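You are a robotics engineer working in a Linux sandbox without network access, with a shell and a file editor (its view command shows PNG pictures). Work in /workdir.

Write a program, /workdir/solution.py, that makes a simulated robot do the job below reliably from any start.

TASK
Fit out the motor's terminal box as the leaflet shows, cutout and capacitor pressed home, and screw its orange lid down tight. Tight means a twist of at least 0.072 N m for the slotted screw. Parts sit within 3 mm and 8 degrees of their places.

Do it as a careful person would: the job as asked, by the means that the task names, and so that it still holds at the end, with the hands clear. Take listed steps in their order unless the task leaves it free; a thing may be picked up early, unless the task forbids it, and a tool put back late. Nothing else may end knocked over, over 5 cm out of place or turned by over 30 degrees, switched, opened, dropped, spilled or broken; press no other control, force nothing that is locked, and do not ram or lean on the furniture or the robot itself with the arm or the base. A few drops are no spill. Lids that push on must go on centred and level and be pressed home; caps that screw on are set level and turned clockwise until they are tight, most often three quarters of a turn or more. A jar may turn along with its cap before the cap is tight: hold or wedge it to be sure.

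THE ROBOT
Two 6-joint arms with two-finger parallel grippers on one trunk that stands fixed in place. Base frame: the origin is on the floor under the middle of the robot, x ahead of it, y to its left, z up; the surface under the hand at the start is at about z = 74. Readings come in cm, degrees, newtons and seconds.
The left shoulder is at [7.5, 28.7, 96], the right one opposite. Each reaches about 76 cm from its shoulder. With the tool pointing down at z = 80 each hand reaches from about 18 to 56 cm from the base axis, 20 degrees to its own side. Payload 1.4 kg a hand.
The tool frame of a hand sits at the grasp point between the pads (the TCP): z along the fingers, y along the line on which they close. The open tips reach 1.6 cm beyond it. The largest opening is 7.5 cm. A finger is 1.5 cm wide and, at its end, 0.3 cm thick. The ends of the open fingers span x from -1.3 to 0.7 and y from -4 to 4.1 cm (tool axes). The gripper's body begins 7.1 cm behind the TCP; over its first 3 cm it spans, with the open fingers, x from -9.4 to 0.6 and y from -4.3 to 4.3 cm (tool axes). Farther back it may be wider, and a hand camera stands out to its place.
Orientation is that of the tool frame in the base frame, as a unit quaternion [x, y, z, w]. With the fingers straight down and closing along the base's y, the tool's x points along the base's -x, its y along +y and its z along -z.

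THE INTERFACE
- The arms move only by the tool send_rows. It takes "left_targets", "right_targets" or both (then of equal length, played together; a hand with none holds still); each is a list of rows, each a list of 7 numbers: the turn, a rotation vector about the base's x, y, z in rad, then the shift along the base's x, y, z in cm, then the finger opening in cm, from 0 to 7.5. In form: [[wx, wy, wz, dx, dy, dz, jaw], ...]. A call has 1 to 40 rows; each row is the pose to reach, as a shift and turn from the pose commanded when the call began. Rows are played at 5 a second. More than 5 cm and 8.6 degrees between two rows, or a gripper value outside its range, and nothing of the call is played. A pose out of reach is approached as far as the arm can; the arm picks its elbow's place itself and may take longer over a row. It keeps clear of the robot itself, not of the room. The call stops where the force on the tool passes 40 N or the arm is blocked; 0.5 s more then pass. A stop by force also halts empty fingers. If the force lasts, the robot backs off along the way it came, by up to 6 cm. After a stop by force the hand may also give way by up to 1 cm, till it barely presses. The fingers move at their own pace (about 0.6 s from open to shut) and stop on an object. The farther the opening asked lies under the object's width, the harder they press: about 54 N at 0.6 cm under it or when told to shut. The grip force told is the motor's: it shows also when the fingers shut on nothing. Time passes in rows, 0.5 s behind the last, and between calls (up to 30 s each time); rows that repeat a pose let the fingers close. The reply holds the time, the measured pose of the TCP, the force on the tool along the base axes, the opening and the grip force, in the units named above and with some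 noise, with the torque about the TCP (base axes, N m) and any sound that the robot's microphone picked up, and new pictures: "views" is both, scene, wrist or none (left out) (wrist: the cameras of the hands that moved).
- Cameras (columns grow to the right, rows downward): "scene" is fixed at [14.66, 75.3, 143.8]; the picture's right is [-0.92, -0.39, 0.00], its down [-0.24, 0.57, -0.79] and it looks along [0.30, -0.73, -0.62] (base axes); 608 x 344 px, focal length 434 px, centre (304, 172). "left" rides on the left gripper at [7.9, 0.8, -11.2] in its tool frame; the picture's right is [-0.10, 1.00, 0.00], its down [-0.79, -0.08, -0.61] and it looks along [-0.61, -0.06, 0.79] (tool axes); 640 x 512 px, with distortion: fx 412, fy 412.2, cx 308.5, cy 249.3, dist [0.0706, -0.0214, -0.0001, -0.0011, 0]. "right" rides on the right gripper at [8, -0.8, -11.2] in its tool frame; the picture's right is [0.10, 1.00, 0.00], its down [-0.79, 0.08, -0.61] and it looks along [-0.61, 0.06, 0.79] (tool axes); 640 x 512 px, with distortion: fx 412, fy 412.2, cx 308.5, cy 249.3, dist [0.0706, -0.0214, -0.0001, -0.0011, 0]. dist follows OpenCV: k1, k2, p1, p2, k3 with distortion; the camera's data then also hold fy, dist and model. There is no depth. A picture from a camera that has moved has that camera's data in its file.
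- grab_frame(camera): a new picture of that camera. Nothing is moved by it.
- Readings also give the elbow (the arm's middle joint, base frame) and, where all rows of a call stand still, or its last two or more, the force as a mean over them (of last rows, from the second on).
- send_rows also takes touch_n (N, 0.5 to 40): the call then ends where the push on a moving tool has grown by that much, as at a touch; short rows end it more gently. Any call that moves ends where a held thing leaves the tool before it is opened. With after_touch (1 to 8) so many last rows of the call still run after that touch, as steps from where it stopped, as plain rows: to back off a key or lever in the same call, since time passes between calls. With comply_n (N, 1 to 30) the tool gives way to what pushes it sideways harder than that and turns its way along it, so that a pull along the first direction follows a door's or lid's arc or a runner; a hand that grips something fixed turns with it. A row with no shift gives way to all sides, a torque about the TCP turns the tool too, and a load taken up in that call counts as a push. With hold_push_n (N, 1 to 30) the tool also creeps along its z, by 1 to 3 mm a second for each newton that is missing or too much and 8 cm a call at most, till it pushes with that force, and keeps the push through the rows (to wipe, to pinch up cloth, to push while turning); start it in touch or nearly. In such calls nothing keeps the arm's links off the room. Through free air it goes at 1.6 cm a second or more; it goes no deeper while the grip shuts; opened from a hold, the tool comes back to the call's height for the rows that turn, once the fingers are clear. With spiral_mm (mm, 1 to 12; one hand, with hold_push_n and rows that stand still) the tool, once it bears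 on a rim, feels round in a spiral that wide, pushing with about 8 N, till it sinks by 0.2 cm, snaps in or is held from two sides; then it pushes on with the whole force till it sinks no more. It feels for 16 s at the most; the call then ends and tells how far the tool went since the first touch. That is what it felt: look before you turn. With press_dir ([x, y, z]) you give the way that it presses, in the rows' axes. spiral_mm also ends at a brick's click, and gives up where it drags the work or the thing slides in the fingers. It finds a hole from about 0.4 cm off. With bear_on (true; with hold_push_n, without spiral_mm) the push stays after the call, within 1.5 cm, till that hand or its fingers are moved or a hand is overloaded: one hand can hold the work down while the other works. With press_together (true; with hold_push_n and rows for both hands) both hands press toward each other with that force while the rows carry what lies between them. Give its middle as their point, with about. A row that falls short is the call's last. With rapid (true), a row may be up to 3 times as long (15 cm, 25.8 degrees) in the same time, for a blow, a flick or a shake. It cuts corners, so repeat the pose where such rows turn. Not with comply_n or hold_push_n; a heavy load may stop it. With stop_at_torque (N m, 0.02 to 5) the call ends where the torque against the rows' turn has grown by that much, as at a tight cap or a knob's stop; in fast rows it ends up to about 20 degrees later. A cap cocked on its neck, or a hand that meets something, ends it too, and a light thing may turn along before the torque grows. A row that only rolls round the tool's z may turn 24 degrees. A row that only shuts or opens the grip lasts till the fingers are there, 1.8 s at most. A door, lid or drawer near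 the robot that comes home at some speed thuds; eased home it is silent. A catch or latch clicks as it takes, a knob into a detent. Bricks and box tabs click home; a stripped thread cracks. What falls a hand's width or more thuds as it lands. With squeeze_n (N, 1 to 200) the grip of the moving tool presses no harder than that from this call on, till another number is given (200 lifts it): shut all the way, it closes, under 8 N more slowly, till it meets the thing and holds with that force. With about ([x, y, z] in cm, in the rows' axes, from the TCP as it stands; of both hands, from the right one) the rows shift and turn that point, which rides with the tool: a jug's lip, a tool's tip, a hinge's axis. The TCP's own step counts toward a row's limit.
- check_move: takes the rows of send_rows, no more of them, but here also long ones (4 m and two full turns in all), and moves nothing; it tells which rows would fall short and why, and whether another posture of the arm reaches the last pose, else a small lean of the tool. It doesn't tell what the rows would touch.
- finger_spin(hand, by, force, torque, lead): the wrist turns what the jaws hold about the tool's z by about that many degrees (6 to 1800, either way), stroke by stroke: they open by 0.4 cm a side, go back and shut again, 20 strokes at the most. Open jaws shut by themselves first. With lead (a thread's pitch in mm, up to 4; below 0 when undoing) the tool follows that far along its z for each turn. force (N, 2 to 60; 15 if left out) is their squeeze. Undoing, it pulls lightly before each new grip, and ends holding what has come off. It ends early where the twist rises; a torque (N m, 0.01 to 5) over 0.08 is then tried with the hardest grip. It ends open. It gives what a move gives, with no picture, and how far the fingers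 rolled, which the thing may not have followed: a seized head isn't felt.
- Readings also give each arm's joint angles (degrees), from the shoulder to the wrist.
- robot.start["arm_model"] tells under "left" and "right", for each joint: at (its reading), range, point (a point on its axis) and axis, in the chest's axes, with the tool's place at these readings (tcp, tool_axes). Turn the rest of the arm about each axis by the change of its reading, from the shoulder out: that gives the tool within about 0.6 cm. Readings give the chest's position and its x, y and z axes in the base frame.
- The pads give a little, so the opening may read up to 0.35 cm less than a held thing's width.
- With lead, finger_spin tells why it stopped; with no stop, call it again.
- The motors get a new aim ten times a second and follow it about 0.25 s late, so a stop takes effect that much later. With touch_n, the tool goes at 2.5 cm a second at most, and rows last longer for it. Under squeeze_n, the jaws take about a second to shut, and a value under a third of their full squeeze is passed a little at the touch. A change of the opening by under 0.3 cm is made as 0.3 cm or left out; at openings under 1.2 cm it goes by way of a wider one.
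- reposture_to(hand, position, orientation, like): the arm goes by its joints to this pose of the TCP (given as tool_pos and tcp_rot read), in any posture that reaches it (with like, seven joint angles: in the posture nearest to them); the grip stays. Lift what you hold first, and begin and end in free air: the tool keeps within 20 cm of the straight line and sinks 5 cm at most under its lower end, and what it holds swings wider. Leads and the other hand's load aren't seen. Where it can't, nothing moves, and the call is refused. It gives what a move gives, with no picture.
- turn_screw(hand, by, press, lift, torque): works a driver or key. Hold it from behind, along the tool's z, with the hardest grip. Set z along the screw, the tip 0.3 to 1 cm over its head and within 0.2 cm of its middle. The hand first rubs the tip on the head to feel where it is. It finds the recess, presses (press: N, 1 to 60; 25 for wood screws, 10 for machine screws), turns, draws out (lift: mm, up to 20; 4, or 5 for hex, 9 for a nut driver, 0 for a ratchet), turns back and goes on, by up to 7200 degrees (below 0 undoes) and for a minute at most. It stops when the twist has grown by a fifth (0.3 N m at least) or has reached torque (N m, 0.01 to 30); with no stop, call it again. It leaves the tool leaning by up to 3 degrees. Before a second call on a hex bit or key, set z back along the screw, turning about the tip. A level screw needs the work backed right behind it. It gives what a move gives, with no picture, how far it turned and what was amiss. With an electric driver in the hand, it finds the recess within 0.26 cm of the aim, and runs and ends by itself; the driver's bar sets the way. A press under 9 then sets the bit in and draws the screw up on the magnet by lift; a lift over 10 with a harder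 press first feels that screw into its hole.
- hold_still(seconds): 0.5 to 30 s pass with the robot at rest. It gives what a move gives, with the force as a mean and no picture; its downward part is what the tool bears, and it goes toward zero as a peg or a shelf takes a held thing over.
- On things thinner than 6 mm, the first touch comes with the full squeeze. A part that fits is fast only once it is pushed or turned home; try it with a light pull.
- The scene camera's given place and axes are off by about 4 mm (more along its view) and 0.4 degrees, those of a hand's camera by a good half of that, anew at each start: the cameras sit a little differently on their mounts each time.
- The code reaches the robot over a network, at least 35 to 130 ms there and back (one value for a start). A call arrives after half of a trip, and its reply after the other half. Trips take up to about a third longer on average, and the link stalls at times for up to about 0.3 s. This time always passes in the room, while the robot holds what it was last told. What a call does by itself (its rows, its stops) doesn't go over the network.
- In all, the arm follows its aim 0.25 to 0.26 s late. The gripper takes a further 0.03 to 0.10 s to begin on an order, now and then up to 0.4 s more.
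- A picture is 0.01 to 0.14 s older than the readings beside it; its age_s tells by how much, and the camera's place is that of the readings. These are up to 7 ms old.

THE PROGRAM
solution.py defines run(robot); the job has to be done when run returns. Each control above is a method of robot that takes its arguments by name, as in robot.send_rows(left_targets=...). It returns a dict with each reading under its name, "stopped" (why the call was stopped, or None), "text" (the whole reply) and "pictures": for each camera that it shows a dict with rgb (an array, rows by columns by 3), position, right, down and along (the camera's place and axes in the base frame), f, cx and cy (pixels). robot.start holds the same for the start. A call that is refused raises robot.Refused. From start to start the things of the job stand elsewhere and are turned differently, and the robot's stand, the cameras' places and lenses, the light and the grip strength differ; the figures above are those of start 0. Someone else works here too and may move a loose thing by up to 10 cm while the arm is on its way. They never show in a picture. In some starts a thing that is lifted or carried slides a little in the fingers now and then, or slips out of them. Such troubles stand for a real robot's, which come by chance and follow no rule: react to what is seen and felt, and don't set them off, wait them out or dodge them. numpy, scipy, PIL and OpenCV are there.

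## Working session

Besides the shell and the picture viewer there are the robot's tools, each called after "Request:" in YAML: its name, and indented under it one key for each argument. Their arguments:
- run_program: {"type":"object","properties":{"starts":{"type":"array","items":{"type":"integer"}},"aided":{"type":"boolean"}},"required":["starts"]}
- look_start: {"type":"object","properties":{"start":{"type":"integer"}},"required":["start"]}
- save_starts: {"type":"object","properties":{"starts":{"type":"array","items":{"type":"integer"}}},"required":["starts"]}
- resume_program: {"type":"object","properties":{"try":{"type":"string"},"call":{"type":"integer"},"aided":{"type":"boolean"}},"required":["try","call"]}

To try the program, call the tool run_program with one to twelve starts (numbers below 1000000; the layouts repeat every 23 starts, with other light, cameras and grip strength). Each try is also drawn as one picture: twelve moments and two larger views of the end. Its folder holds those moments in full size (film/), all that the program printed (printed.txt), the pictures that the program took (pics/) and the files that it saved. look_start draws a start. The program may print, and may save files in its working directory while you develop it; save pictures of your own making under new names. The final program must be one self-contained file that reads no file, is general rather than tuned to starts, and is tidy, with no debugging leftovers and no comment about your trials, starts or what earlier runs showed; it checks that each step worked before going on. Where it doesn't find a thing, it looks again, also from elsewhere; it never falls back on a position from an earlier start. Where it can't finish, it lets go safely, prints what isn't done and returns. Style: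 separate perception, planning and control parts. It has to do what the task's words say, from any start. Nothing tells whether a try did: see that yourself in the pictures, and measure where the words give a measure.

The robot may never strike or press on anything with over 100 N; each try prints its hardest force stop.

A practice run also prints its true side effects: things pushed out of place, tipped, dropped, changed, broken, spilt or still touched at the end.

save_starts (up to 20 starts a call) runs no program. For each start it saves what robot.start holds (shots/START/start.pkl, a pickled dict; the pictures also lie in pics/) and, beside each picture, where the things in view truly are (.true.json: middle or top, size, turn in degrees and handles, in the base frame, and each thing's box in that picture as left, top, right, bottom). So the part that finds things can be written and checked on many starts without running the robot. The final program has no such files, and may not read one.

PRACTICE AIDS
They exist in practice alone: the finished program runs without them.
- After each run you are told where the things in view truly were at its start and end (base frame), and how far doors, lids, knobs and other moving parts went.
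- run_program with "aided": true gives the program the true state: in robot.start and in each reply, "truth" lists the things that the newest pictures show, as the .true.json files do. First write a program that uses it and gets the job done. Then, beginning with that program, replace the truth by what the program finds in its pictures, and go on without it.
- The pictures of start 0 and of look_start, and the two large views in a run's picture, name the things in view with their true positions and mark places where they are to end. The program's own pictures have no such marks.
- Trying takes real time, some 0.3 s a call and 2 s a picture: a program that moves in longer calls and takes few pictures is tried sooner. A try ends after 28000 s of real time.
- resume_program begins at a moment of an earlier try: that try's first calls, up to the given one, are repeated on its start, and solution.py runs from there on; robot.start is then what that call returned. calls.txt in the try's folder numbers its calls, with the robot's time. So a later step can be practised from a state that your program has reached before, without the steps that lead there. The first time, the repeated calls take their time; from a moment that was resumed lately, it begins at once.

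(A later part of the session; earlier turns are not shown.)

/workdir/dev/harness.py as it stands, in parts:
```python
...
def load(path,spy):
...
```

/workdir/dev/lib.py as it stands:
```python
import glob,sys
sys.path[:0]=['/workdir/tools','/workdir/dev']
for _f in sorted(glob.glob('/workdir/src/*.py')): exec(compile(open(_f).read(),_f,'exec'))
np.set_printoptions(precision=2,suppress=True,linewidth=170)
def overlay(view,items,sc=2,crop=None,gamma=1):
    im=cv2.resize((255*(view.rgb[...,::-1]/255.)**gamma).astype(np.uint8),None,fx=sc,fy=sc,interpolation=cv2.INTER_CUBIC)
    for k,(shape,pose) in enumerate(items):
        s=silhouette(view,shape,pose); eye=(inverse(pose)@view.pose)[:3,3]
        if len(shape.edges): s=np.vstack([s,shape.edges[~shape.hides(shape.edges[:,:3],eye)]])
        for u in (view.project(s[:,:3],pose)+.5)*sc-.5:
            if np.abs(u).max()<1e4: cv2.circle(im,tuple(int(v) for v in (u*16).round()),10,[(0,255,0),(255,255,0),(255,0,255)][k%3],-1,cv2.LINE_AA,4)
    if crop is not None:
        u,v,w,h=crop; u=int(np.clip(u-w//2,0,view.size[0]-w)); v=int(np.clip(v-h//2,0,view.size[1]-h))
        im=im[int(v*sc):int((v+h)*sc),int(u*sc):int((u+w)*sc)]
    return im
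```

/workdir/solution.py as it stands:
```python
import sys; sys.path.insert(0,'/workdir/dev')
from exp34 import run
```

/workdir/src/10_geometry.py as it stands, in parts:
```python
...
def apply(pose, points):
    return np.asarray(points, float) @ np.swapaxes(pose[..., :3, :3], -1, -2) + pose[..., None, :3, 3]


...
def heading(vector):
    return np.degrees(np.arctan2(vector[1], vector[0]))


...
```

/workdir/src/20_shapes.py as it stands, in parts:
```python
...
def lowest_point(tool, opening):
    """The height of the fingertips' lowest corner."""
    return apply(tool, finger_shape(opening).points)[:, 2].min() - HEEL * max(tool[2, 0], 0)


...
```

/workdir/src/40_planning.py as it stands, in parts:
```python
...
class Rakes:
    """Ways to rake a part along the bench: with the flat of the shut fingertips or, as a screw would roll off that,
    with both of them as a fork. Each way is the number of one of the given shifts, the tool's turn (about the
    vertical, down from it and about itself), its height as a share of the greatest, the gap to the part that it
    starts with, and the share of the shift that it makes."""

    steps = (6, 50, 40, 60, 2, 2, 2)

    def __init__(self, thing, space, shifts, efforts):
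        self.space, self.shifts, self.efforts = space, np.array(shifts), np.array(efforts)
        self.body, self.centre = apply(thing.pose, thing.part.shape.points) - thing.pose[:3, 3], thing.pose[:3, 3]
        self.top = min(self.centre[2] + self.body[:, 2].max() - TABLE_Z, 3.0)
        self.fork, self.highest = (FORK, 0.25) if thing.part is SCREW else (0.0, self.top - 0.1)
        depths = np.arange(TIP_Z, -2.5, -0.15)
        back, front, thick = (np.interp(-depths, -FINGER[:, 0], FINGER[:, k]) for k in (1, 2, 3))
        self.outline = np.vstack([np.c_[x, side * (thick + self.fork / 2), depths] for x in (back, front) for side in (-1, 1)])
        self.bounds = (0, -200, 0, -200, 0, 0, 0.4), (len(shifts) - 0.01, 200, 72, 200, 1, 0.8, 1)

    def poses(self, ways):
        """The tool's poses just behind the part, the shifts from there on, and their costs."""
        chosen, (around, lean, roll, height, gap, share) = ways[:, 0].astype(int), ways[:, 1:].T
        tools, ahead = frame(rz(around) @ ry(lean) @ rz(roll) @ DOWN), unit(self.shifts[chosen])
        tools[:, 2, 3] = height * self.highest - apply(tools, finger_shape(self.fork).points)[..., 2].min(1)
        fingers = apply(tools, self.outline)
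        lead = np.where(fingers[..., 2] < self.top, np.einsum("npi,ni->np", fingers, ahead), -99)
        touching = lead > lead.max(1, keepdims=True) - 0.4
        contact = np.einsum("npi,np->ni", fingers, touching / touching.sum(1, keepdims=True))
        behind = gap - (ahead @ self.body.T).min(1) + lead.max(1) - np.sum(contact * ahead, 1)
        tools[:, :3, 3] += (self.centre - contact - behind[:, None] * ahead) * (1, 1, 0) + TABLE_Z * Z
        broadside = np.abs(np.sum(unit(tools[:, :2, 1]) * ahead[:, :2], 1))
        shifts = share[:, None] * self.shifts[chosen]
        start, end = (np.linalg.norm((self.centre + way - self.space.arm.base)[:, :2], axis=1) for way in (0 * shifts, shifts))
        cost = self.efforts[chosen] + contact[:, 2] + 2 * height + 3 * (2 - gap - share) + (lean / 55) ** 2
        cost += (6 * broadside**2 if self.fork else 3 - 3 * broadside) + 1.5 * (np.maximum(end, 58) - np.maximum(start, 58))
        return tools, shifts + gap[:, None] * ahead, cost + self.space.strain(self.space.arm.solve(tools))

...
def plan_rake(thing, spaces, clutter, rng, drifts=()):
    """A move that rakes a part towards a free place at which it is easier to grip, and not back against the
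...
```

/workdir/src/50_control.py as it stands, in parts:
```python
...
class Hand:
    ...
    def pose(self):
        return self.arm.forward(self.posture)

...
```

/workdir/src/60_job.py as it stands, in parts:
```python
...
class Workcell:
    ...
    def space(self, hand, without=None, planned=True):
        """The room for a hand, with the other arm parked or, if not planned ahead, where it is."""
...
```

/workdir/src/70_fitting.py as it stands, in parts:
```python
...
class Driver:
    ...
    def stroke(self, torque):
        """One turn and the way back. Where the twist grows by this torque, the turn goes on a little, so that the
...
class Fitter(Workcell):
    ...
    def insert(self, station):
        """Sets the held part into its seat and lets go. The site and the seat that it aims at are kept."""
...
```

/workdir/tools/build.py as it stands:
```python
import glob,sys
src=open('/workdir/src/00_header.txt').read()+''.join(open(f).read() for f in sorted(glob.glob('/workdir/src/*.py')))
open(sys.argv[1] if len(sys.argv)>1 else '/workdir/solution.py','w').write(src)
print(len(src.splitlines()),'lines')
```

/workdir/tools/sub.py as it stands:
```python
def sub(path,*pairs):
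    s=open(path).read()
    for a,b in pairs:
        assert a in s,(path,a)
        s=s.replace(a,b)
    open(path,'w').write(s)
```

```bash
cd /workdir; grep -n "^def cheapest_ways" -A22 src/40_planning.py; grep -n "def work_cost" -A22 src/40_planning.py; grep -n "def doubtful" -A4 src/40_planning.py; grep -n "def motor_obstacles" -A22 src/*.py; cat > dev/t61.py <<'EOF'
from harness import *
import lib,sys,time
for ck in sys.argv[1:]:
  c=load(f'/workdir/runs/{ck}/s3.ck',None)
  th=[t for t in c.loose if t.part is GROMMET][0]; print(ck,th.pose[:3,3],heading(th.pose[:3,0]),c.box[:3,3])
  for slack in (0,1.5):
    c.clutter.slack=slack; t0=time.time()
    spaces=[c.space(h,th) for h in c.usable]
    seen=[]
    _R=lib.Rakes
    class R(_R):
        def __init__(s,*a): super().__init__(*a); seen.append(s)
    lib.Rakes=R
    mv=plan_rake(th,spaces,c.clutter,c.rng); lib.Rakes=_R
    print(' slack',slack,mv and (mv.hand,round(mv.cost,1),mv.stroke.round(1)),seen and [(s[:2].round().tolist(),round(e,1)) for s,e in zip(seen[0].shifts,seen[0].efforts)],round(time.time()-t0))
EOF
cd dev; python t61.py 087_start192 085_start169 077_start146
```

```text
407:def cheapest_ways(kind, ways, rng):
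408-    """The cheapest ways of a kind and their costs, found by varying the better ones of a lot less and less."""
409-    ways = ways[np.isfinite(kind.poses(ways)[2])][:1500]
410-    for spread in np.geomspace(0.16, 0.02, 2 * len(kind.steps) - 2 if len(ways) else 0):
411-        ways = ways[np.argsort(kind.costs(ways, 10))[:30]]
412-        varied = np.repeat(ways, 10, 0) + rng.normal(0, spread, (10 * len(ways), len(kind.steps))) * kind.steps
413-        ways = np.vstack([ways, np.clip(varied, *kind.bounds)])
414-    best = sorted(zip(kind.costs(ways, np.inf), ways), key=first)[:8] if len(ways) else []
415-    return [(cost, way, kind) for cost, way in best if np.isfinite(cost)]
416-
417-
418-class Pinches:
419-    """Ways to pinch a lying part askew. Each is a square grasp's number, the shares of the greatest tilt and yaw
420-    by which the tool is turned away from that, and how far the jaws push the part along the bench as they shut."""
421-
422-    steps = (12, 1, 1, 2)
423-
424-    def __init__(self, thing, space, width, spare):
425-        self.thing, self.space, self.width, self.opening = thing, space, width, min(width + spare, FULL_OPENING)
426-        self.crowded = Space(space.arm, space.obstacles + part_obstacles(thing.part, thing.pose))
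427-        self.grasps = all_grasps(thing.part)
428-        squares, balls = thing.pose @ self.grasps.tool, hand_balls(space.name, width)
429-        clear = (apply(squares, balls[:, :3])[..., 2] - balls[:, 3])[:, balls[:, 2] < -7].min(1) > TABLE_Z + 0.5
139:    def work_cost(self, tools, opening, touch=0.1, penalty=np.inf):
140-        """The cost of working at these tool poses. Only the fingertips may come as close as touch; whatever comes
141-        too close adds the penalty."""
142-        postures = self.arm.solve(tools)
143-        cost = self.strain(postures)
144-        for miss in self.misses:
145-            cost += 1.2 * (np.linalg.norm((tools - miss)[:, :3, 3], axis=1) < 3.5) * (angle_between(tools, miss) < 15)
146-        open_ = np.flatnonzero(np.isfinite(cost))
147-        if len(open_):
148-            balls = hand_balls(self.name, opening)
149-            need = np.r_[np.interp(balls[:, 2], (-7, -2, 0.5), (0.6, 0.3, touch)), np.ones(len(ARM_RADII) - 1)]
150-            spare = (self.gaps(postures[open_], balls) - need) / (need + 0.3 - touch)
151-            least = spare.min(1)
152-            cost[open_] += 1.5 * np.maximum(1 - least, 0) ** 2 + np.where(least > 0, 0, penalty)
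153-        return cost
154-
155-    def in_view(self, tools, point):
156-        """Whether the hand's camera has a free line of sight to a point from these tool poses."""
157-        cameras = (tools @ CAMERA_MOUNT[self.name])[:, None, :3, 3]
158-        way = cameras + np.linspace(0.2, 0.9, 8)[:, None] * (point - cameras)
159-        return self.distance(way.reshape(-1, 3), 1).reshape(len(tools), -1).min(1) > 0.3
160-
161-
351:    def doubtful(self):
352-        return self.askew and self.cost > 8
353-
354-
355-def plan_moves(part, source, goals, stops, spaces):
src/40_planning.py:37:def motor_obstacles(box, slack):
src/40_planning.py-38-    def barrel(y0, y1, radius):
src/40_planning.py-39-        return Obstacle(box @ frame(rx(90), (0, (y0 + y1) / 2, -8.3)), (radius, radius, (y1 - y0) / 2), radius)
src/40_planning.py-40-
src/40_planning.py-41-    things = [barrel(-7, 7, 5.7 - slack), barrel(7, 10, 5.0 - slack), barrel(-9.6, -7, 3.6), barrel(-11.8, -9, 0.8)]
src/40_planning.py-42-    things += [bounds(box, MOTOR_FOOT)] + [bounds(box, s) for s in BOX.solids]
src/40_planning.py-43-    things += [Obstacle(box @ shift(x, y, -1.2), (0.6, 0.6, 1.2), 0.6) for x, y, _ in HOLES]
src/40_planning.py-44-    things += [bounds(box, cuboid(-0.9, 0.9, -1.1, 1.1, -0.6, 0) + SOCKET)]
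src/40_planning.py-45-    for side in (-1, 1):
src/40_planning.py-46-        things += [bounds(box, cuboid(x - 0.25, x + 0.25, side, side * 1.8, 0, 2.1) + CLIPS) for x in (-1.65, 1.65)]
src/40_planning.py-47-    return things
src/40_planning.py-48-
src/40_planning.py-49-
src/40_planning.py-50-DECK = bounds(np.eye(4), np.vstack([PLATFORM.points - 0.3, PLATFORM.points + 0.3]))
src/40_planning.py-51-STAND = [DECK, Obstacle(shift(-3, 0, 130), (4, 4, 42), 4), Obstacle(shift(5, 0, 60), (9, 9, 27), 9)]
src/40_planning.py-52-ARM_RADII = np.array([3.9, 3.3, 4.5, 4, 4, 4.5, 5, 5, 4, 4, 4])
src/40_planning.py-53-
src/40_planning.py-54-
src/40_planning.py-55-def ball_grid(xs, ys, z, radius):
src/40_planning.py-56-    return [(x, y, z, radius) for x in xs for y in ys]
src/40_planning.py-57-
src/40_planning.py-58-
src/40_planning.py-59-def hand_balls(name, opening):
087_start192 [60.07  1.43 74.94] 88.45724041591752 [50.41  5.   88.6 ]
 slack 0 ('right', np.float64(25.2), array([-0.5, -2.8,  0. ])) [([-1.0, -7.0], np.float64(6.7)), ([1.0, -7.0], np.float64(5.5)), ([5.0, -9.0], np.float64(6.4)), ([5.0, -4.0], np.float64(7.8))] 25
 slack 1.5 ('right', np.float64(19.9), array([-0.6, -3.2,  0. ])) [([4.0, 0.0], np.float64(8.1)), ([5.0, 4.0], np.float64(7.8)), ([5.0, 9.0], np.float64(7.6)), ([-1.0, -7.0], np.float64(6.7)), ([1.0, -7.0], np.float64(5.5)), ([5.0, -9.0], np.float64(6.4)), ([5.0, -4.0], np.float64(7.8))] 26
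085_start169 [59.96  1.99 74.94] 88.60881656822146 [50.4   4.97 88.6 ]
 slack 0 None [([8.0, 6.0], np.float64(7.6)), ([2.0, 13.0], np.float64(8.5)), ([-2.0, -10.0], np.float64(5.3)), ([2.0, -10.0], np.float64(4.1)), ([5.0, -9.0], np.float64(7.6))] 26
 slack 1.5 ('right', np.float64(24.5), array([-0.7, -3.9,  0. ])) [([8.0, 6.0], np.float64(7.6)), ([5.0, 9.0], np.float64(7.6)), ([2.0, 13.0], np.float64(8.5)), ([-2.0, -10.0], np.float64(5.3)), ([2.0, -10.0], np.float64(4.1)), ([4.0, -6.0], np.float64(6.7)), ([5.0, -4.0], np.float64(7.8))] 26
077_start146 [ 41.21 -41.35  74.8 ] 51.53940238393326 [50.56  5.16 88.6 ]
 slack 0 ('right', np.float64(4.6), array([-4.5,  1.6,  0. ])) [([7.0, 11.0], np.float64(3.9)), ([1.0, 7.0], np.float64(2.1)), ([-1.0, 7.0], np.float64(2.1)), ([-3.0, 6.0], np.float64(2.1)), ([-3.0, 3.0], np.float64(1.2)), ([-4.0, 1.0], np.float64(1.2)), ([-7.0, 0.0], np.float64(2.1)), ([-7.0, -2.0], np.float64(3.2))] 8
 slack 1.5 ('right', np.float64(3.6), array([-4.5,  1.6,  0. ])) [([10.0, 8.0], np.float64(5.0)), ([5.0, 9.0], np.float64(3.0)), ([1.0, 4.0], np.float64(1.2)), ([-1.0, 4.0], np.float64(1.2)), ([-2.0, 3.0], np.float64(1.2)), ([-3.0, 3.0], np.float64(1.2)), ([-4.0, 1.0], np.float64(1.2)), ([-4.0, 0.0], np.float64(1.2)), ([-4.0, -1.0], np.float64(1.2)), ([-5.0, -4.0], np.float64(2.1)), ([-7.0, -11.0], np.float64(5.0)), ([-1.0, -4.0], np.float64(8.1))] 12
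```

```bash
cd /workdir; cat > tmp/ed5.py <<'EOF'
import sys; sys.path.insert(0,'tools')
from sub import sub
sub('src/40_planning.py',
("(0, -200, 0, -200, 0, 0, 0.4), (len","(0, -200, 0, -200, 0, 0 if self.fork else -0.7, 0.4), (len"),
("3 * (2 - gap - share) + (lean / 55) ** 2","3 * (2 - gap - share - min_(gap)) + (lean / 55) ** 2".replace("min_(gap)","2 * np.minimum(gap, 0)")),
("""the gap to the part that it
    starts with, and""","""the gap to the part that it
    starts with (below zero it is set down on the part), and"""))
EOF
python tmp/ed5.py; sed -n 479,485p src/40_planning.py; cat > dev/t62.py <<'EOF'
from harness import *
import lib,sys,time
c=load(f'/workdir/runs/087_start192/s3.ck',None)
th=[t for t in c.loose if t.part is GROMMET][0]
for y in map(float,sys.argv[1:]):
    th.pose[:2,3]=(59.95,y)
    for slack in (0,1.5):
        c.clutter.slack=slack; t0=time.time()
        mv=plan_rake(th,[c.space(h,th) for h in c.usable],c.clutter,c.rng)
        T=mv and th.pose@mv.tool
        print(y,' slack',slack,mv and (mv.hand,round(mv.cost,1),mv.stroke.round(1),apply(T,[TIP_Z*Z])[0].round(2),round(lowest_point(T,0)-TABLE_Z,2)),round(time.time()-t0),flush=True)
EOF
cd dev; (python t62.py 1.97 2.8 > /tmp/a.txt &  python t62.py 2.3 3.4 > /tmp/b.txt; wait); cat /tmp/a.txt /tmp/b.txt
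```

```text
class Rakes:
    """Ways to rake a part along the bench: with the flat of the shut fingertips or, as a screw would roll off that,
    with both of them as a fork. Each way is the number of one of the given shifts, the tool's turn (about the
    vertical, down from it and about itself), its height as a share of the greatest, the gap to the part that it
    starts with (below zero it is set down on the part), and the share of the shift that it makes."""

    steps = (6, 50, 40, 60, 2, 2, 2)
1.97  slack 0 ('right', np.float64(36.0), array([-0.6, -3.3,  0. ]), array([60.41,  2.79, 76.26]), np.float64(1.78)) 27
1.97  slack 1.5 ('right', np.float64(23.6), array([-0.6, -3.4,  0. ]), array([60.39,  2.88, 76.28]), np.float64(1.78)) 28
2.8  slack 0 None 28
2.8  slack 1.5 None 28
2.3  slack 0 None 28
2.3  slack 1.5 ('right', np.float64(27.2), array([ 0.6, -3.2,  0. ]), array([60.18,  3.1 , 76.28]), np.float64(1.78)) 28
3.4  slack 0 None 29
3.4  slack 1.5 None 29
```

```bash
cd /workdir; cat > tools/check.py <<'EOF'
import ast,builtins,types
src=open('/workdir/solution.py').read()
m=types.ModuleType('s'); exec(compile(src,'s','exec'),m.__dict__)
tree=ast.parse(src)
names={n.id for n in ast.walk(tree) if isinstance(n,ast.Name) and isinstance(n.ctx,ast.Load)}
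stored={n.id for n in ast.walk(tree) if isinstance(n,ast.Name) and isinstance(n.ctx,ast.Store)}|{a.arg for n in ast.walk(tree) if isinstance(n,ast.arguments) for a in n.args+n.kwonlyargs+([n.vararg] if n.vararg else [])+([n.kwarg] if n.kwarg else [])}|{n.name for n in ast.walk(tree) if isinstance(n,(ast.FunctionDef,ast.ClassDef))}|{n.name for n in ast.walk(tree) if isinstance(n,ast.ExceptHandler)}
print('undefined',names-stored-set(m.__dict__)-set(dir(builtins)))
print('unused',[k for k in m.__dict__ if k not in names and not k.startswith('__')])
attrs={n.attr for n in ast.walk(tree) if isinstance(n,ast.Attribute)}
print('unused methods',[f.name for c in ast.walk(tree) if isinstance(c,ast.ClassDef) for f in c.body if isinstance(f,ast.FunctionDef) and f.name not in attrs and not f.name.startswith('__')])
print('longest line',max(map(len,src.split('\n'))))
EOF
python tools/build.py; python tools/check.py; grep -n "open(\|truth\|import " solution.py | head -20; grep -n "#" solution.py | grep -v "=====" | cut -c1-150; cp solution.py tmp/built_093.py
```

```text
3306 lines
undefined set()
unused []
unused methods []
longest line 138
9:import collections
10:import contextlib
11:import copy
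12:import functools
13:import itertools
15:import cv2
16:import numpy as np
17:from scipy import ndimage
18:from scipy.optimize import least_squares, linear_sum_assignment
19:from scipy.spatial import ConvexHull
20:from scipy.spatial.transform import Rotation
23:# Geometry. Lengths are in cm; poses are 4 x 4 matrices.
122:# Kinematics of an arm. Joints: base turn, shoulder, elbow, wrist pitch, wrist yaw, roll.
209:# Shapes of the things, as unions of convex solids with some sharp inner edges.
276:# The box's frame: origin in the middle of the rim, y along the motor's shaft towards the fan, z up.
328:# A finger in the tool's frame: z, then the x of its two edges and its thickness at that z.
332:HEEL = 0.45  # how far a fingertip's solid back corner stands out from the one that is seen
407:# The parts: how they rest, how they are held and where they belong in the box's frame.
517:# Perception: pictures, and fitting shapes to them.
745:# Perception: calibrating the arms, and finding the box and the parts.
869:# Perception: the bench's wood, what stands on it, and which part lies where.
1312:# Planning: what is in the way, free paths, viewpoints, grasps and regrasps.
2039:# Control of one arm. Poses and postures are true ones: the readings corrected by the calibration.
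2223:# The job.
```

Request:
run_program:
  starts: [209,210,211,212,213,214,215,216,217,218,219,220]

```text
start 209: the program ran to its end; ended at 3205 s after 1417 calls; force stops 0; side effects: none; picture: runs/093_start209/film.png
truly, at the start (base frame, cm): cable grommet middle [11.7, 60.5, 74.9], turned 143.0 degrees; hooded box lid middle [52.4, 33.7, 75.7], turned 117.0 degrees; thermal cutout middle [-6.1, 60.1, 74.9], turned 122.0 degrees; run capacitor middle [5.4, 62.4, 75.5], turned -120.0 degrees; slotted screw middle [27.1, 24.7, 74.4], turned -153.0 degrees; open pump motor middle [29.3, 49.2, 81.3], turned -45.0 degrees; flat screwdriver middle [18.9, 72.9, 85.3], turned -41.0 degrees; red wound pole middle [63.0, 0.8, 76.8], turned 45.0 degrees; leaflet middle [51.3, 69.9, 87.3], turned -34.0 degrees; yellow wound pole middle [58.1, 5.8, 76.8], turned 45.0 degrees; cross screwdriver middle [65.9, 22.7, 84.8], turned -62.0 degrees; blue wound pole middle [53.1, 10.7, 76.8], turned 45.0 degrees
truly, at the end (base frame, cm): cable grommet middle [33.0, 45.4, 87.6], turned 136.0 degrees; hooded box lid middle [28.6, 49.9, 89.9], turned 135.0 degrees; slotted screw middle [27.8, 56.8, 88.5], turned 128.0 degrees; slotted screw middle [21.7, 50.8, 88.5], turned -178.0 degrees; open pump motor middle [29.2, 49.2, 81.3], turned -45.0 degrees; flat screwdriver middle [18.9, 72.9, 85.3], turned -41.0 degrees; leaflet middle [51.3, 69.9, 87.3], turned -34.0 degrees
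Trying again: the lid is no longer where it was.
The box is fitted out and its lid is screwed down.

start 210: the program ran to its end; ended at 3093 s after 1394 calls; force stops 0; side effects: none; picture: runs/093_start210/film.png
truly, at the start (base frame, cm): terminal block middle [40.5, 16.2, 74.7], turned -112.0 degrees; cable grommet middle [49.7, 41.5, 74.9], turned -68.0 degrees; hooded box lid middle [52.1, -11.5, 75.7], turned 173.0 degrees; thermal cutout middle [30.6, 29.9, 74.9], turned -138.0 degrees; run capacitor middle [65.7, 15.1, 75.5], turned -35.0 degrees; slotted screw middle [35.8, 28.9, 74.3], turned 150.0 degrees; slotted screw middle [29.6, 8.4, 74.3], turned -176.0 degrees; slotted screw middle [39.5, 30.7, 74.4], turned -102.0 degrees; slotted screw middle [39.5, 22.1, 74.3], turned 130.0 degrees; yellow wound pole middle [40.1, -32.0, 76.8], turned 0.0 degrees; blue wound pole middle [40.1, -25.0, 76.8], turned 0.0 degrees; yellow wound pole middle [47.1, -32.0, 76.8], turned 0.0 degrees; blue wound pole middle [47.1, -25.0, 76.8], turned 0.0 degrees; red wound pole middle [40.1, -39.0, 76.8], turned 0.0 degrees; red wound pole middle [47.1, -39.0, 76.8], turned 0.0 degrees; cross screwdriver middle [57.7, -25.5, 84.8], turned -107.0 degrees
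truly, at the end (base frame, cm): cable grommet middle [50.5, 13.8, 87.6], turned -90.0 degrees; hooded box lid middle [50.5, 20.1, 89.9], turned -91.0 degrees; slotted screw middle [46.2, 25.6, 88.5], turned -134.0 degrees; red wound pole middle [47.1, -39.0, 76.8], turned 0.0 degrees; slot wedge middle [39.5, -70.0, 77.1], turned 0.0 degrees; slot wedge middle [44.5, -70.0, 77.1], turned 0.0 degrees; flat screwdriver middle [60.0, 43.2, 85.3], turned -86.0 degrees
Trying again: the fingertips meet the lid before the screw is in.
The box is fitted out and its lid is screwed down.

start 211: the program ran to its end; ended at 3971 s after 1883 calls; force stops 1, the hardest at 40 N; side effects: none; picture: runs/093_start211/film.png
truly, at the start (base frame, cm): terminal block middle [35.9, 6.1, 74.7], turned 180.0 degrees; cable grommet middle [33.9, -13.7, 74.9], turned -34.0 degrees; hooded box lid middle [53.6, -30.8, 75.7], turned -82.0 degrees; thermal cutout middle [61.4, 31.4, 74.9], turned 158.0 degrees; run capacitor middle [31.1, 30.4, 75.5], turned -16.0 degrees; slotted screw middle [33.1, -4.5, 74.3], turned -113.0 degrees; slotted screw middle [38.9, -8.4, 74.3], turned -95.0 degrees; slotted screw middle [33.6, -25.1, 74.4], turned 21.0 degrees; slotted screw middle [39.9, -4.0, 74.4], turned 22.0 degrees; open pump motor middle [50.5, -0.9, 81.3], turned -90.0 degrees; flat screwdriver middle [60.0, 23.2, 85.3], turned -86.0 degrees
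truly, at the end (base frame, cm): cable grommet middle [50.5, -6.2, 87.6], turned -90.0 degrees; hooded box lid middle [50.5, 0.0, 89.9], turned 90.0 degrees; slotted screw middle [46.2, 5.5, 88.5], turned 170.0 degrees; slotted screw middle [54.8, 5.5, 88.5], turned 122.0 degrees; slotted screw middle [46.2, -5.5, 88.5], turned -161.0 degrees; blue wound pole middle [40.1, -45.0, 76.8], turned 0.0 degrees; yellow wound pole middle [40.1, -52.0, 76.8], turned 0.0 degrees; red wound pole middle [40.1, -59.0, 76.8], turned 0.0 degrees; blue wound pole middle [47.1, -45.0, 76.8], turned 0.0 degrees; yellow wound pole middle [47.1, -52.0, 76.8], turned 0.0 degrees; red wound pole middle [47.1, -59.0, 76.8], turned 0.0 degrees; cross screwdriver middle [57.7, -45.5, 84.8], turned -107.0 degrees
Trying again: the thermal cutout does not go in.
Trying again: stopped in row 1 (left hand): the force on the tool passed its limit at 40 N (the readings are from after the stop); the commanded pose is now the measured one.
Trying again: the fingertips meet the lid before the screw is in.
Trying again: the fingertips meet the lid before the screw is in.
Trying again: the fingers did not close on the screw as they should.
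Trying again: the fingers did not close on the screw as they should.
Trying again: the fingertips meet the lid before the screw is in.
Trying again: the fingers did not close on the screw as they should.
The box is fitted out and its lid is screwed down.

start 212: the program ran to its end; ended at 3354 s after 1587 calls; force stops 0; side effects: none; picture: runs/093_start212/film.png
truly, at the start (base frame, cm): terminal block middle [35.5, -17.3, 74.7], turned -159.0 degrees; cable grommet middle [49.0, -6.3, 74.9], turned -123.0 degrees; hooded box lid middle [45.7, -57.1, 75.7], turned 133.0 degrees; thermal cutout middle [56.8, -13.1, 74.9], turned -96.0 degrees; run capacitor middle [65.8, -21.7, 75.5], turned -45.0 degrees; slotted screw middle [26.5, -22.7, 74.3], turned -160.0 degrees; slotted screw middle [52.9, -7.5, 74.4], turned -166.0 degrees; slotted screw middle [39.8, -22.7, 74.4], turned 125.0 degrees; slotted screw middle [39.1, -12.9, 74.4], turned -115.0 degrees; blue wound pole middle [10.7, -53.1, 76.8], turned -45.0 degrees; open pump motor middle [49.2, -29.3, 81.3], turned -135.0 degrees; yellow wound pole middle [5.8, -58.1, 76.8], turned -45.0 degrees; yellow wound pole middle [10.7, -63.0, 76.8], turned -45.0 degrees; red wound pole middle [0.8, -63.0, 76.8], turned -45.0 degrees
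truly, at the end (base frame, cm): terminal block middle [49.4, -24.9, 87.1], turned 45.0 degrees; hooded box lid middle [49.9, -28.6, 89.9], turned -135.0 degrees; slotted screw middle [56.8, -27.8, 88.5], turned 173.0 degrees; slotted screw middle [49.0, -35.5, 88.5], turned -161.0 degrees; slotted screw middle [43.0, -29.4, 88.5], turned 28.0 degrees; cross screwdriver middle [22.7, -65.9, 84.8], turned -152.0 degrees; blue wound pole middle [10.7, -53.1, 76.8], turned -45.0 degrees; blue wound pole middle [15.7, -58.1, 76.8], turned -45.0 degrees; yellow wound pole middle [5.8, -58.1, 76.8], turned -45.0 degrees; yellow wound pole middle [10.7, -63.0, 76.8], turned -45.0 degrees; red wound pole middle [0.8, -63.0, 76.8], turned -45.0 degrees; red wound pole middle [5.8, -68.0, 76.8], turned -45.0 degrees; insulating disc middle [15.9, -72.5, 74.9], turned -135.0 degrees; open pump motor middle [49.3, -29.2, 81.3], turned -135.0 degrees
Trying again: the capacitor is no longer where it was.
Trying again: stopped in row 1 (right hand): the held thing left the tool; the commanded pose is now the measured one.
The box is fitted out and its lid is screwed down.

start 213: the program ran to its end; ended at 4082 s after 1924 calls; force stops 0; side effects: st pole tipped; st pole tipped; st pole was pushed out of place; st pole was pushed out of place; picture: runs/093_start213/film.png
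truly, at the start (base frame, cm): terminal block middle [38.4, -10.6, 74.7], turned -107.0 degrees; cable grommet middle [33.3, 11.4, 74.9], turned -93.0 degrees; hooded box lid middle [54.1, -24.9, 75.7], turned -178.0 degrees; thermal cutout middle [55.4, 27.9, 74.9], turned -138.0 degrees; run capacitor middle [44.4, 15.1, 75.5], turned -148.0 degrees; slotted screw middle [36.4, -24.4, 74.4], turned -72.0 degrees; slotted screw middle [39.7, 1.9, 74.3], turned 167.0 degrees; slotted screw middle [49.9, -37.8, 74.4], turned 154.0 degrees; flat screwdriver middle [60.0, 18.2, 85.3], turned -86.0 degrees; open pump motor middle [50.5, -5.9, 81.3], turned -90.0 degrees; blue wound pole middle [40.1, -50.0, 76.8], turned 0.0 degrees; blue wound pole middle [47.1, -50.0, 76.8], turned 0.0 degrees; cross screwdriver middle [57.7, -50.5, 84.8], turned -107.0 degrees; yellow wound pole middle [47.1, -57.0, 76.8], turned 0.0 degrees
truly, at the end (base frame, cm): hooded box lid middle [50.5, -5.0, 89.9], turned -90.0 degrees; slotted screw middle [46.2, 0.5, 88.5], turned 99.0 degrees; slotted screw middle [54.8, 0.5, 88.5], turned 56.0 degrees; slotted screw middle [46.2, -10.5, 88.5], turned -102.0 degrees; blue wound pole middle [40.9, -52.0, 76.8], turned -2.0 degrees; blue wound pole middle [44.9, -48.4, 75.6], turned -43.0 degrees; red wound pole middle [40.0, -64.0, 76.9], turned 1.0 degrees; yellow wound pole middle [42.5, -61.4, 76.9], turned -10.0 degrees; yellow wound pole middle [47.5, -53.6, 75.6], turned 32.0 degrees; cross screwdriver middle [57.7, -50.5, 84.8], turned -107.0 degrees; red wound pole middle [47.1, -64.0, 76.8], turned 0.0 degrees
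Trying again: the screw is no longer where it was.
Trying again: the fingers do not get around the screw.
Trying again: the fingers did not close on the screw as they should.
Trying again: the fingers did not close on the screw as they should.
Trying again: the fingers did not close on the screw as they should.
Trying again: stopped in row 1 (left hand): the held thing left the tool; the commanded pose is now the measured one.
The box is fitted out and its lid is screwed down.

start 214: the program ran to its end; ended at 3167 s after 1448 calls; force stops 0; side effects: none; picture: runs/093_start214/film.png
truly, at the start (base frame, cm): terminal block middle [30.6, 14.9, 74.7], turned 70.0 degrees; cable grommet middle [50.1, 32.8, 74.9], turned 165.0 degrees; hooded box lid middle [62.8, -10.1, 75.7], turned 179.0 degrees; thermal cutout middle [31.6, 22.6, 74.9], turned 141.0 degrees; run capacitor middle [37.4, 18.3, 75.5], turned 121.0 degrees; slotted screw middle [38.4, 11.5, 74.4], turned 169.0 degrees; slotted screw middle [49.9, -14.9, 74.4], turned 124.0 degrees; slotted screw middle [30.3, 2.0, 74.4], turned 146.0 degrees; slotted screw middle [33.5, 7.5, 74.3], turned 54.0 degrees; open pump motor middle [50.5, 19.1, 81.3], turned -90.0 degrees; blue wound pole middle [40.1, -25.0, 76.8], turned 0.0 degrees; blue wound pole middle [47.1, -25.0, 76.8], turned 0.0 degrees; yellow wound pole middle [40.1, -32.0, 76.8], turned 0.0 degrees; cross screwdriver middle [57.7, -25.5, 84.8], turned -107.0 degrees; yellow wound pole middle [47.1, -32.0, 76.8], turned 0.0 degrees; flat screwdriver middle [60.0, 43.2, 85.3], turned -86.0 degrees
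truly, at the end (base frame, cm): hooded box lid middle [50.5, 20.1, 89.9], turned 90.0 degrees; slotted screw middle [54.8, 25.5, 88.5], turned 117.0 degrees; slotted screw middle [46.2, 25.5, 88.5], turned -165.0 degrees; red wound pole middle [40.1, -39.0, 76.8], turned 0.0 degrees; yellow wound pole middle [40.1, -32.0, 76.8], turned 0.0 degrees; red wound pole middle [47.1, -39.0, 76.8], turned 0.0 degrees; blue wound pole middle [40.1, -25.0, 76.8], turned 0.0 degrees; slot wedge middle [39.4, -70.0, 77.1], turned 0.0 degrees; flat screwdriver middle [60.0, 43.2, 85.3], turned -86.0 degrees; yellow wound pole middle [47.1, -32.0, 76.8], turned 0.0 degrees
Trying again: the fingers did not close on the lid as they should.
Trying again: the fingertips meet the lid before the screw is in.
The box is fitted out and its lid is screwed down.

start 215: the program ran to its end; ended at 4228 s after 2013 calls; force stops 0; side effects: none; picture: runs/093_start215/film.png
truly, at the start (base frame, cm): terminal block middle [31.6, -6.8, 74.7], turned -145.0 degrees; hooded box lid middle [61.6, -16.5, 75.7], turned -84.0 degrees; thermal cutout middle [50.6, -12.0, 74.9], turned -173.0 degrees; run capacitor middle [40.2, 28.7, 75.5], turned 174.0 degrees; slotted screw middle [35.5, -17.5, 74.3], turned 179.0 degrees; slotted screw middle [34.4, 7.3, 74.3], turned 72.0 degrees; slotted screw middle [36.1, -11.1, 74.4], turned 18.0 degrees; slotted screw middle [50.4, -19.6, 74.3], turned -171.0 degrees; open pump motor middle [50.5, 4.1, 81.3], turned -90.0 degrees; flat screwdriver middle [60.0, 28.2, 85.3], turned -86.0 degrees; blue wound pole middle [40.1, -40.0, 76.8], turned 0.0 degrees; blue wound pole middle [47.1, -40.0, 76.8], turned 0.0 degrees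; cross screwdriver middle [57.7, -40.5, 84.8], turned -107.0 degrees
truly, at the end (base frame, cm): hooded box lid middle [50.5, 5.0, 89.9], turned -91.0 degrees; slotted screw middle [54.8, 10.5, 88.5], turned 100.0 degrees; slotted screw middle [46.2, 10.5, 88.5], turned -156.0 degrees; yellow wound pole middle [40.1, -47.0, 76.8], turned 0.0 degrees; red wound pole middle [40.1, -54.0, 76.8], turned 0.0 degrees; blue wound pole middle [40.1, -40.0, 76.8], turned 0.0 degrees; yellow wound pole middle [47.1, -47.0, 76.8], turned 0.0 degrees; red wound pole middle [47.1, -54.0, 76.8], turned 0.0 degrees; blue wound pole middle [47.1, -40.0, 76.8], turned 0.0 degrees; cross screwdriver middle [57.7, -40.5, 84.8], turned -107.0 degrees
Trying again: the fingertips meet the lid before the screw is in.
Trying again: the fingertips meet the lid before the screw is in.
Trying again: the fingers did not close on the screw as they should.
Trying again: the fingers did not close on the screw as they should.
Trying again: the fingertips meet the lid before the screw is in.
Trying again: stopped in row 1 (left hand): the held thing left the tool; the commanded pose is now the measured one.
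The box is fitted out and its lid is screwed down.

start 216: the program ran to its end; ended at 3586 s after 1781 calls; force stops 0; side effects: none; picture: runs/093_start216/film.png
truly, at the start (base frame, cm): terminal block middle [29.8, -8.3, 74.7], turned 159.0 degrees; cable grommet middle [34.7, -10.7, 74.9], turned -33.0 degrees; hooded box lid middle [55.9, -32.5, 75.7], turned -32.0 degrees; thermal cutout middle [40.1, 3.3, 74.9], turned 180.0 degrees; run capacitor middle [34.5, 20.0, 75.5], turned 48.0 degrees; slotted screw middle [35.6, -4.7, 74.3], turned 110.0 degrees; slotted screw middle [40.5, 8.2, 74.4], turned -101.0 degrees; slotted screw middle [63.8, -13.8, 74.4], turned 144.0 degrees; slotted screw middle [35.3, -28.5, 74.3], turned 126.0 degrees; open pump motor middle [50.5, -5.9, 81.3], turned -90.0 degrees; flat screwdriver middle [60.0, 18.2, 85.3], turned -86.0 degrees; blue wound pole middle [40.1, -50.0, 76.8], turned 0.0 degrees
truly, at the end (base frame, cm): cable grommet middle [50.5, -11.3, 87.6], turned -90.0 degrees; hooded box lid middle [50.5, -5.1, 89.9], turned 90.0 degrees; slotted screw middle [46.2, 0.4, 88.5], turned -146.0 degrees; slotted screw middle [46.2, -10.6, 88.5], turned -108.0 degrees; slotted screw middle [54.8, 0.4, 88.5], turned 143.0 degrees; blue wound pole middle [40.1, -50.0, 76.8], turned 0.0 degrees; yellow wound pole middle [40.1, -57.0, 76.8], turned 0.0 degrees; red wound pole middle [40.1, -64.0, 76.8], turned 0.0 degrees; blue wound pole middle [47.1, -50.0, 76.8], turned 0.0 degrees; yellow wound pole middle [47.1, -57.0, 76.8], turned 0.0 degrees; cross screwdriver middle [57.7, -50.5, 84.8], turned -107.0 degrees; red wound pole middle [47.1, -64.0, 76.8], turned 0.0 degrees
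Trying again: stopped in row 1 (left hand): the held thing left the tool; the commanded pose is now the measured one.
The box is fitted out and its lid is screwed down.

start 217: the program ran to its end; ended at 3562 s after 1656 calls; force stops 0; side effects: none; picture: runs/093_start217/film.png
truly, at the start (base frame, cm): terminal block middle [34.1, -2.1, 74.7], turned -159.0 degrees; cable grommet middle [40.0, 9.3, 74.9], turned 54.0 degrees; hooded box lid middle [58.9, -30.8, 75.7], turned 9.0 degrees; thermal cutout middle [46.6, 20.7, 74.9], turned 147.0 degrees; run capacitor middle [34.6, 5.8, 75.5], turned -91.0 degrees; slotted screw middle [45.9, -37.1, 74.3], turned -163.0 degrees; slotted screw middle [39.6, -9.6, 74.3], turned -177.0 degrees; slotted screw middle [33.8, -11.7, 74.3], turned -97.0 degrees; flat screwdriver middle [60.0, 23.2, 85.3], turned -86.0 degrees; blue wound pole middle [40.1, -45.0, 76.8], turned 0.0 degrees; blue wound pole middle [47.1, -45.0, 76.8], turned 0.0 degrees; cross screwdriver middle [57.7, -45.5, 84.8], turned -107.0 degrees; open pump motor middle [50.5, -0.9, 81.3], turned -90.0 degrees; yellow wound pole middle [40.1, -52.0, 76.8], turned 0.0 degrees; yellow wound pole middle [47.1, -52.0, 76.8], turned 0.0 degrees
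truly, at the end (base frame, cm): cable grommet middle [50.4, -6.2, 87.6], turned 89.0 degrees; hooded box lid middle [50.5, 0.0, 89.9], turned 89.0 degrees; slotted screw middle [46.2, -5.5, 88.5], turned 114.0 degrees; slotted screw middle [46.2, 5.5, 88.5], turned 159.0 degrees; slotted screw middle [54.8, 5.5, 88.5], turned 56.0 degrees; blue wound pole middle [40.1, -45.0, 76.8], turned 0.0 degrees; yellow wound pole middle [40.1, -52.0, 76.8], turned 0.0 degrees; red wound pole middle [40.1, -59.0, 76.8], turned 0.0 degrees; blue wound pole middle [47.1, -45.0, 76.8], turned 0.0 degrees; yellow wound pole middle [47.1, -52.0, 76.8], turned 0.0 degrees; red wound pole middle [47.1, -59.0, 76.8], turned 0.0 degrees; cross screwdriver middle [57.7, -45.5, 84.8], turned -107.0 degrees
The box is fitted out and its lid is screwed down.

start 218: the program ran to its end; ended at 3201 s after 1417 calls; force stops 0; side effects: none; picture: runs/093_start218/film.png
truly, at the start (base frame, cm): terminal block middle [29.9, -23.6, 74.7], turned -5.0 degrees; cable grommet middle [17.5, -27.0, 74.9], turned -173.0 degrees; hooded box lid middle [32.4, -48.5, 75.7], turned 57.0 degrees; thermal cutout middle [53.6, 0.1, 74.9], turned -57.0 degrees; run capacitor middle [54.2, -8.4, 75.5], turned 170.0 degrees; slotted screw middle [48.3, -41.5, 74.4], turned -111.0 degrees; slotted screw middle [34.7, -10.8, 74.3], turned 75.0 degrees; open pump motor middle [42.1, -29.3, 81.3], turned -135.0 degrees; cross screwdriver middle [15.7, -65.9, 84.8], turned -152.0 degrees; leaflet middle [57.2, -54.4, 87.3], turned -127.0 degrees; blue wound pole middle [8.6, -58.1, 76.8], turned -45.0 degrees; flat screwdriver middle [65.9, -18.9, 85.3], turned -131.0 degrees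; yellow wound pole middle [3.6, -63.0, 76.8], turned -45.0 degrees
truly, at the end (base frame, cm): cable grommet middle [38.4, -33.0, 87.6], turned -135.0 degrees; hooded box lid middle [42.8, -28.6, 89.9], turned 45.0 degrees; slotted screw middle [49.7, -27.7, 88.5], turned 97.0 degrees; cross screwdriver middle [15.7, -65.9, 84.8], turned -152.0 degrees; blue wound pole middle [8.6, -58.1, 76.8], turned -45.0 degrees; yellow wound pole middle [3.6, -63.0, 76.8], turned -45.0 degrees; yellow wound pole middle [-1.3, -58.1, 76.8], turned -45.0 degrees; open pump motor middle [42.1, -29.3, 81.3], turned -135.0 degrees; red wound pole middle [-1.3, -68.0, 76.8], turned -45.0 degrees; insulating disc middle [8.8, -72.5, 74.9], turned -135.0 degrees; red wound pole middle [-6.3, -63.0, 76.8], turned -45.0 degrees; leaflet middle [57.2, -54.4, 87.3], turned -127.0 degrees
Trying again: the screw is no longer where it was.
Trying again: stopped in row 18 (right hand): the held thing left the tool; the commanded pose is now the measured one.
Trying again: the fingers did not close on the screw as they should.
The box is fitted out and its lid is screwed down.

start 219: the program ran to its end; ended at 4848 s after 2422 calls; force stops 0; side effects: none; picture: runs/093_start219/film.png
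truly, at the start (base frame, cm): terminal block middle [59.5, 14.8, 74.7], turned -143.0 degrees; cable grommet middle [33.3, 20.7, 74.9], turned 25.0 degrees; hooded box lid middle [52.6, -21.7, 75.7], turned 103.0 degrees; thermal cutout middle [47.6, 15.3, 74.9], turned 137.0 degrees; run capacitor middle [32.5, 6.4, 75.5], turned -149.0 degrees; slotted screw middle [32.5, -5.1, 74.4], turned 170.0 degrees; slotted screw middle [36.2, -1.4, 74.3], turned 134.0 degrees; slotted screw middle [66.0, -27.7, 74.3], turned 36.0 degrees; slotted screw middle [38.5, -6.0, 74.3], turned 150.0 degrees; open pump motor middle [50.5, -0.9, 81.3], turned -90.0 degrees; flat screwdriver middle [60.0, 23.2, 85.3], turned -86.0 degrees; blue wound pole middle [40.1, -45.0, 76.8], turned 0.0 degrees; blue wound pole middle [47.1, -45.0, 76.8], turned 0.0 degrees; cross screwdriver middle [57.7, -45.5, 84.8], turned -107.0 degrees
truly, at the end (base frame, cm): hooded box lid middle [50.7, 0.1, 89.9], turned 91.0 degrees; slotted screw middle [54.9, 5.7, 88.5], turned 103.0 degrees; slotted screw middle [46.3, 5.5, 88.5], turned -81.0 degrees; blue wound pole middle [40.1, -45.0, 76.8], turned 0.0 degrees; yellow wound pole middle [40.1, -52.0, 76.8], turned 0.0 degrees; red wound pole middle [40.1, -59.0, 76.8], turned 0.0 degrees; blue wound pole middle [47.1, -45.0, 76.8], turned 0.0 degrees; yellow wound pole middle [47.1, -52.0, 76.8], turned 0.0 degrees; red wound pole middle [47.1, -59.0, 76.8], turned 0.0 degrees; cross screwdriver middle [57.7, -45.5, 84.8], turned -107.0 degrees
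Trying again: the terminal block is no longer where it was.
Trying again: the fingers did not close on the screw as they should.
Trying again: the fingers did not close on the screw as they should.
Trying again: the fingertips meet the lid before the screw is in.
Trying again: the fingertips meet the lid before the screw is in.
Trying again: stopped in row 1 (left hand): the held thing left the tool; the commanded pose is now the measured one.
Trying again: stopped in row 1 (left hand): the held thing left the tool; the commanded pose is now the measured one.
Trying again: stopped in row 1 (left hand): the held thing left the tool; the commanded pose is now the measured one.
Trying again: stopped in row 1 (left hand): the held thing left the tool; the commanded pose is now the measured one.
Could not tighten the screw in hole 4: stopped in row 1 (left hand): the held thing left the tool; the commanded pose is now the measured one.
Not done: tighten the screw in hole 4.

start 220: the program ran to its end; ended at 3441 s after 1596 calls; force stops 0; side effects: none; picture: runs/093_start220/film.png
truly, at the start (base frame, cm): terminal block middle [60.3, 14.0, 74.7], turned -160.0 degrees; cable grommet middle [30.5, 30.4, 74.9], turned 29.0 degrees; hooded box lid middle [54.1, -28.2, 75.7], turned 4.0 degrees; thermal cutout middle [40.6, 1.2, 74.9], turned -88.0 degrees; run capacitor middle [50.4, 22.9, 75.5], turned -164.0 degrees; slotted screw middle [61.9, -18.5, 74.4], turned -46.0 degrees; slotted screw middle [36.7, -17.9, 74.3], turned 152.0 degrees; slotted screw middle [35.7, 4.5, 74.4], turned -69.0 degrees; slotted screw middle [35.4, -2.0, 74.3], turned -178.0 degrees; open pump motor middle [50.5, -0.9, 81.3], turned -90.0 degrees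; flat screwdriver middle [60.0, 23.2, 85.3], turned -86.0 degrees
truly, at the end (base frame, cm): cable grommet middle [50.5, -6.3, 87.6], turned 90.0 degrees; hooded box lid middle [50.5, 0.0, 89.9], turned 89.0 degrees; slotted screw middle [46.2, 5.5, 88.5], turned -175.0 degrees; slotted screw middle [54.8, 5.5, 88.5], turned 114.0 degrees; blue wound pole middle [40.1, -45.0, 76.8], turned 0.0 degrees; yellow wound pole middle [40.1, -52.0, 76.8], turned 0.0 degrees; red wound pole middle [40.1, -59.0, 76.8], turned 0.0 degrees; blue wound pole middle [47.1, -45.0, 76.8], turned 0.0 degrees; yellow wound pole middle [47.1, -52.0, 76.8], turned 0.0 degrees; red wound pole middle [47.1, -59.0, 76.8], turned 0.0 degrees; cross screwdriver middle [57.7, -45.5, 84.8], turned -107.0 degrees
The box is fitted out and its lid is screwed down.
```

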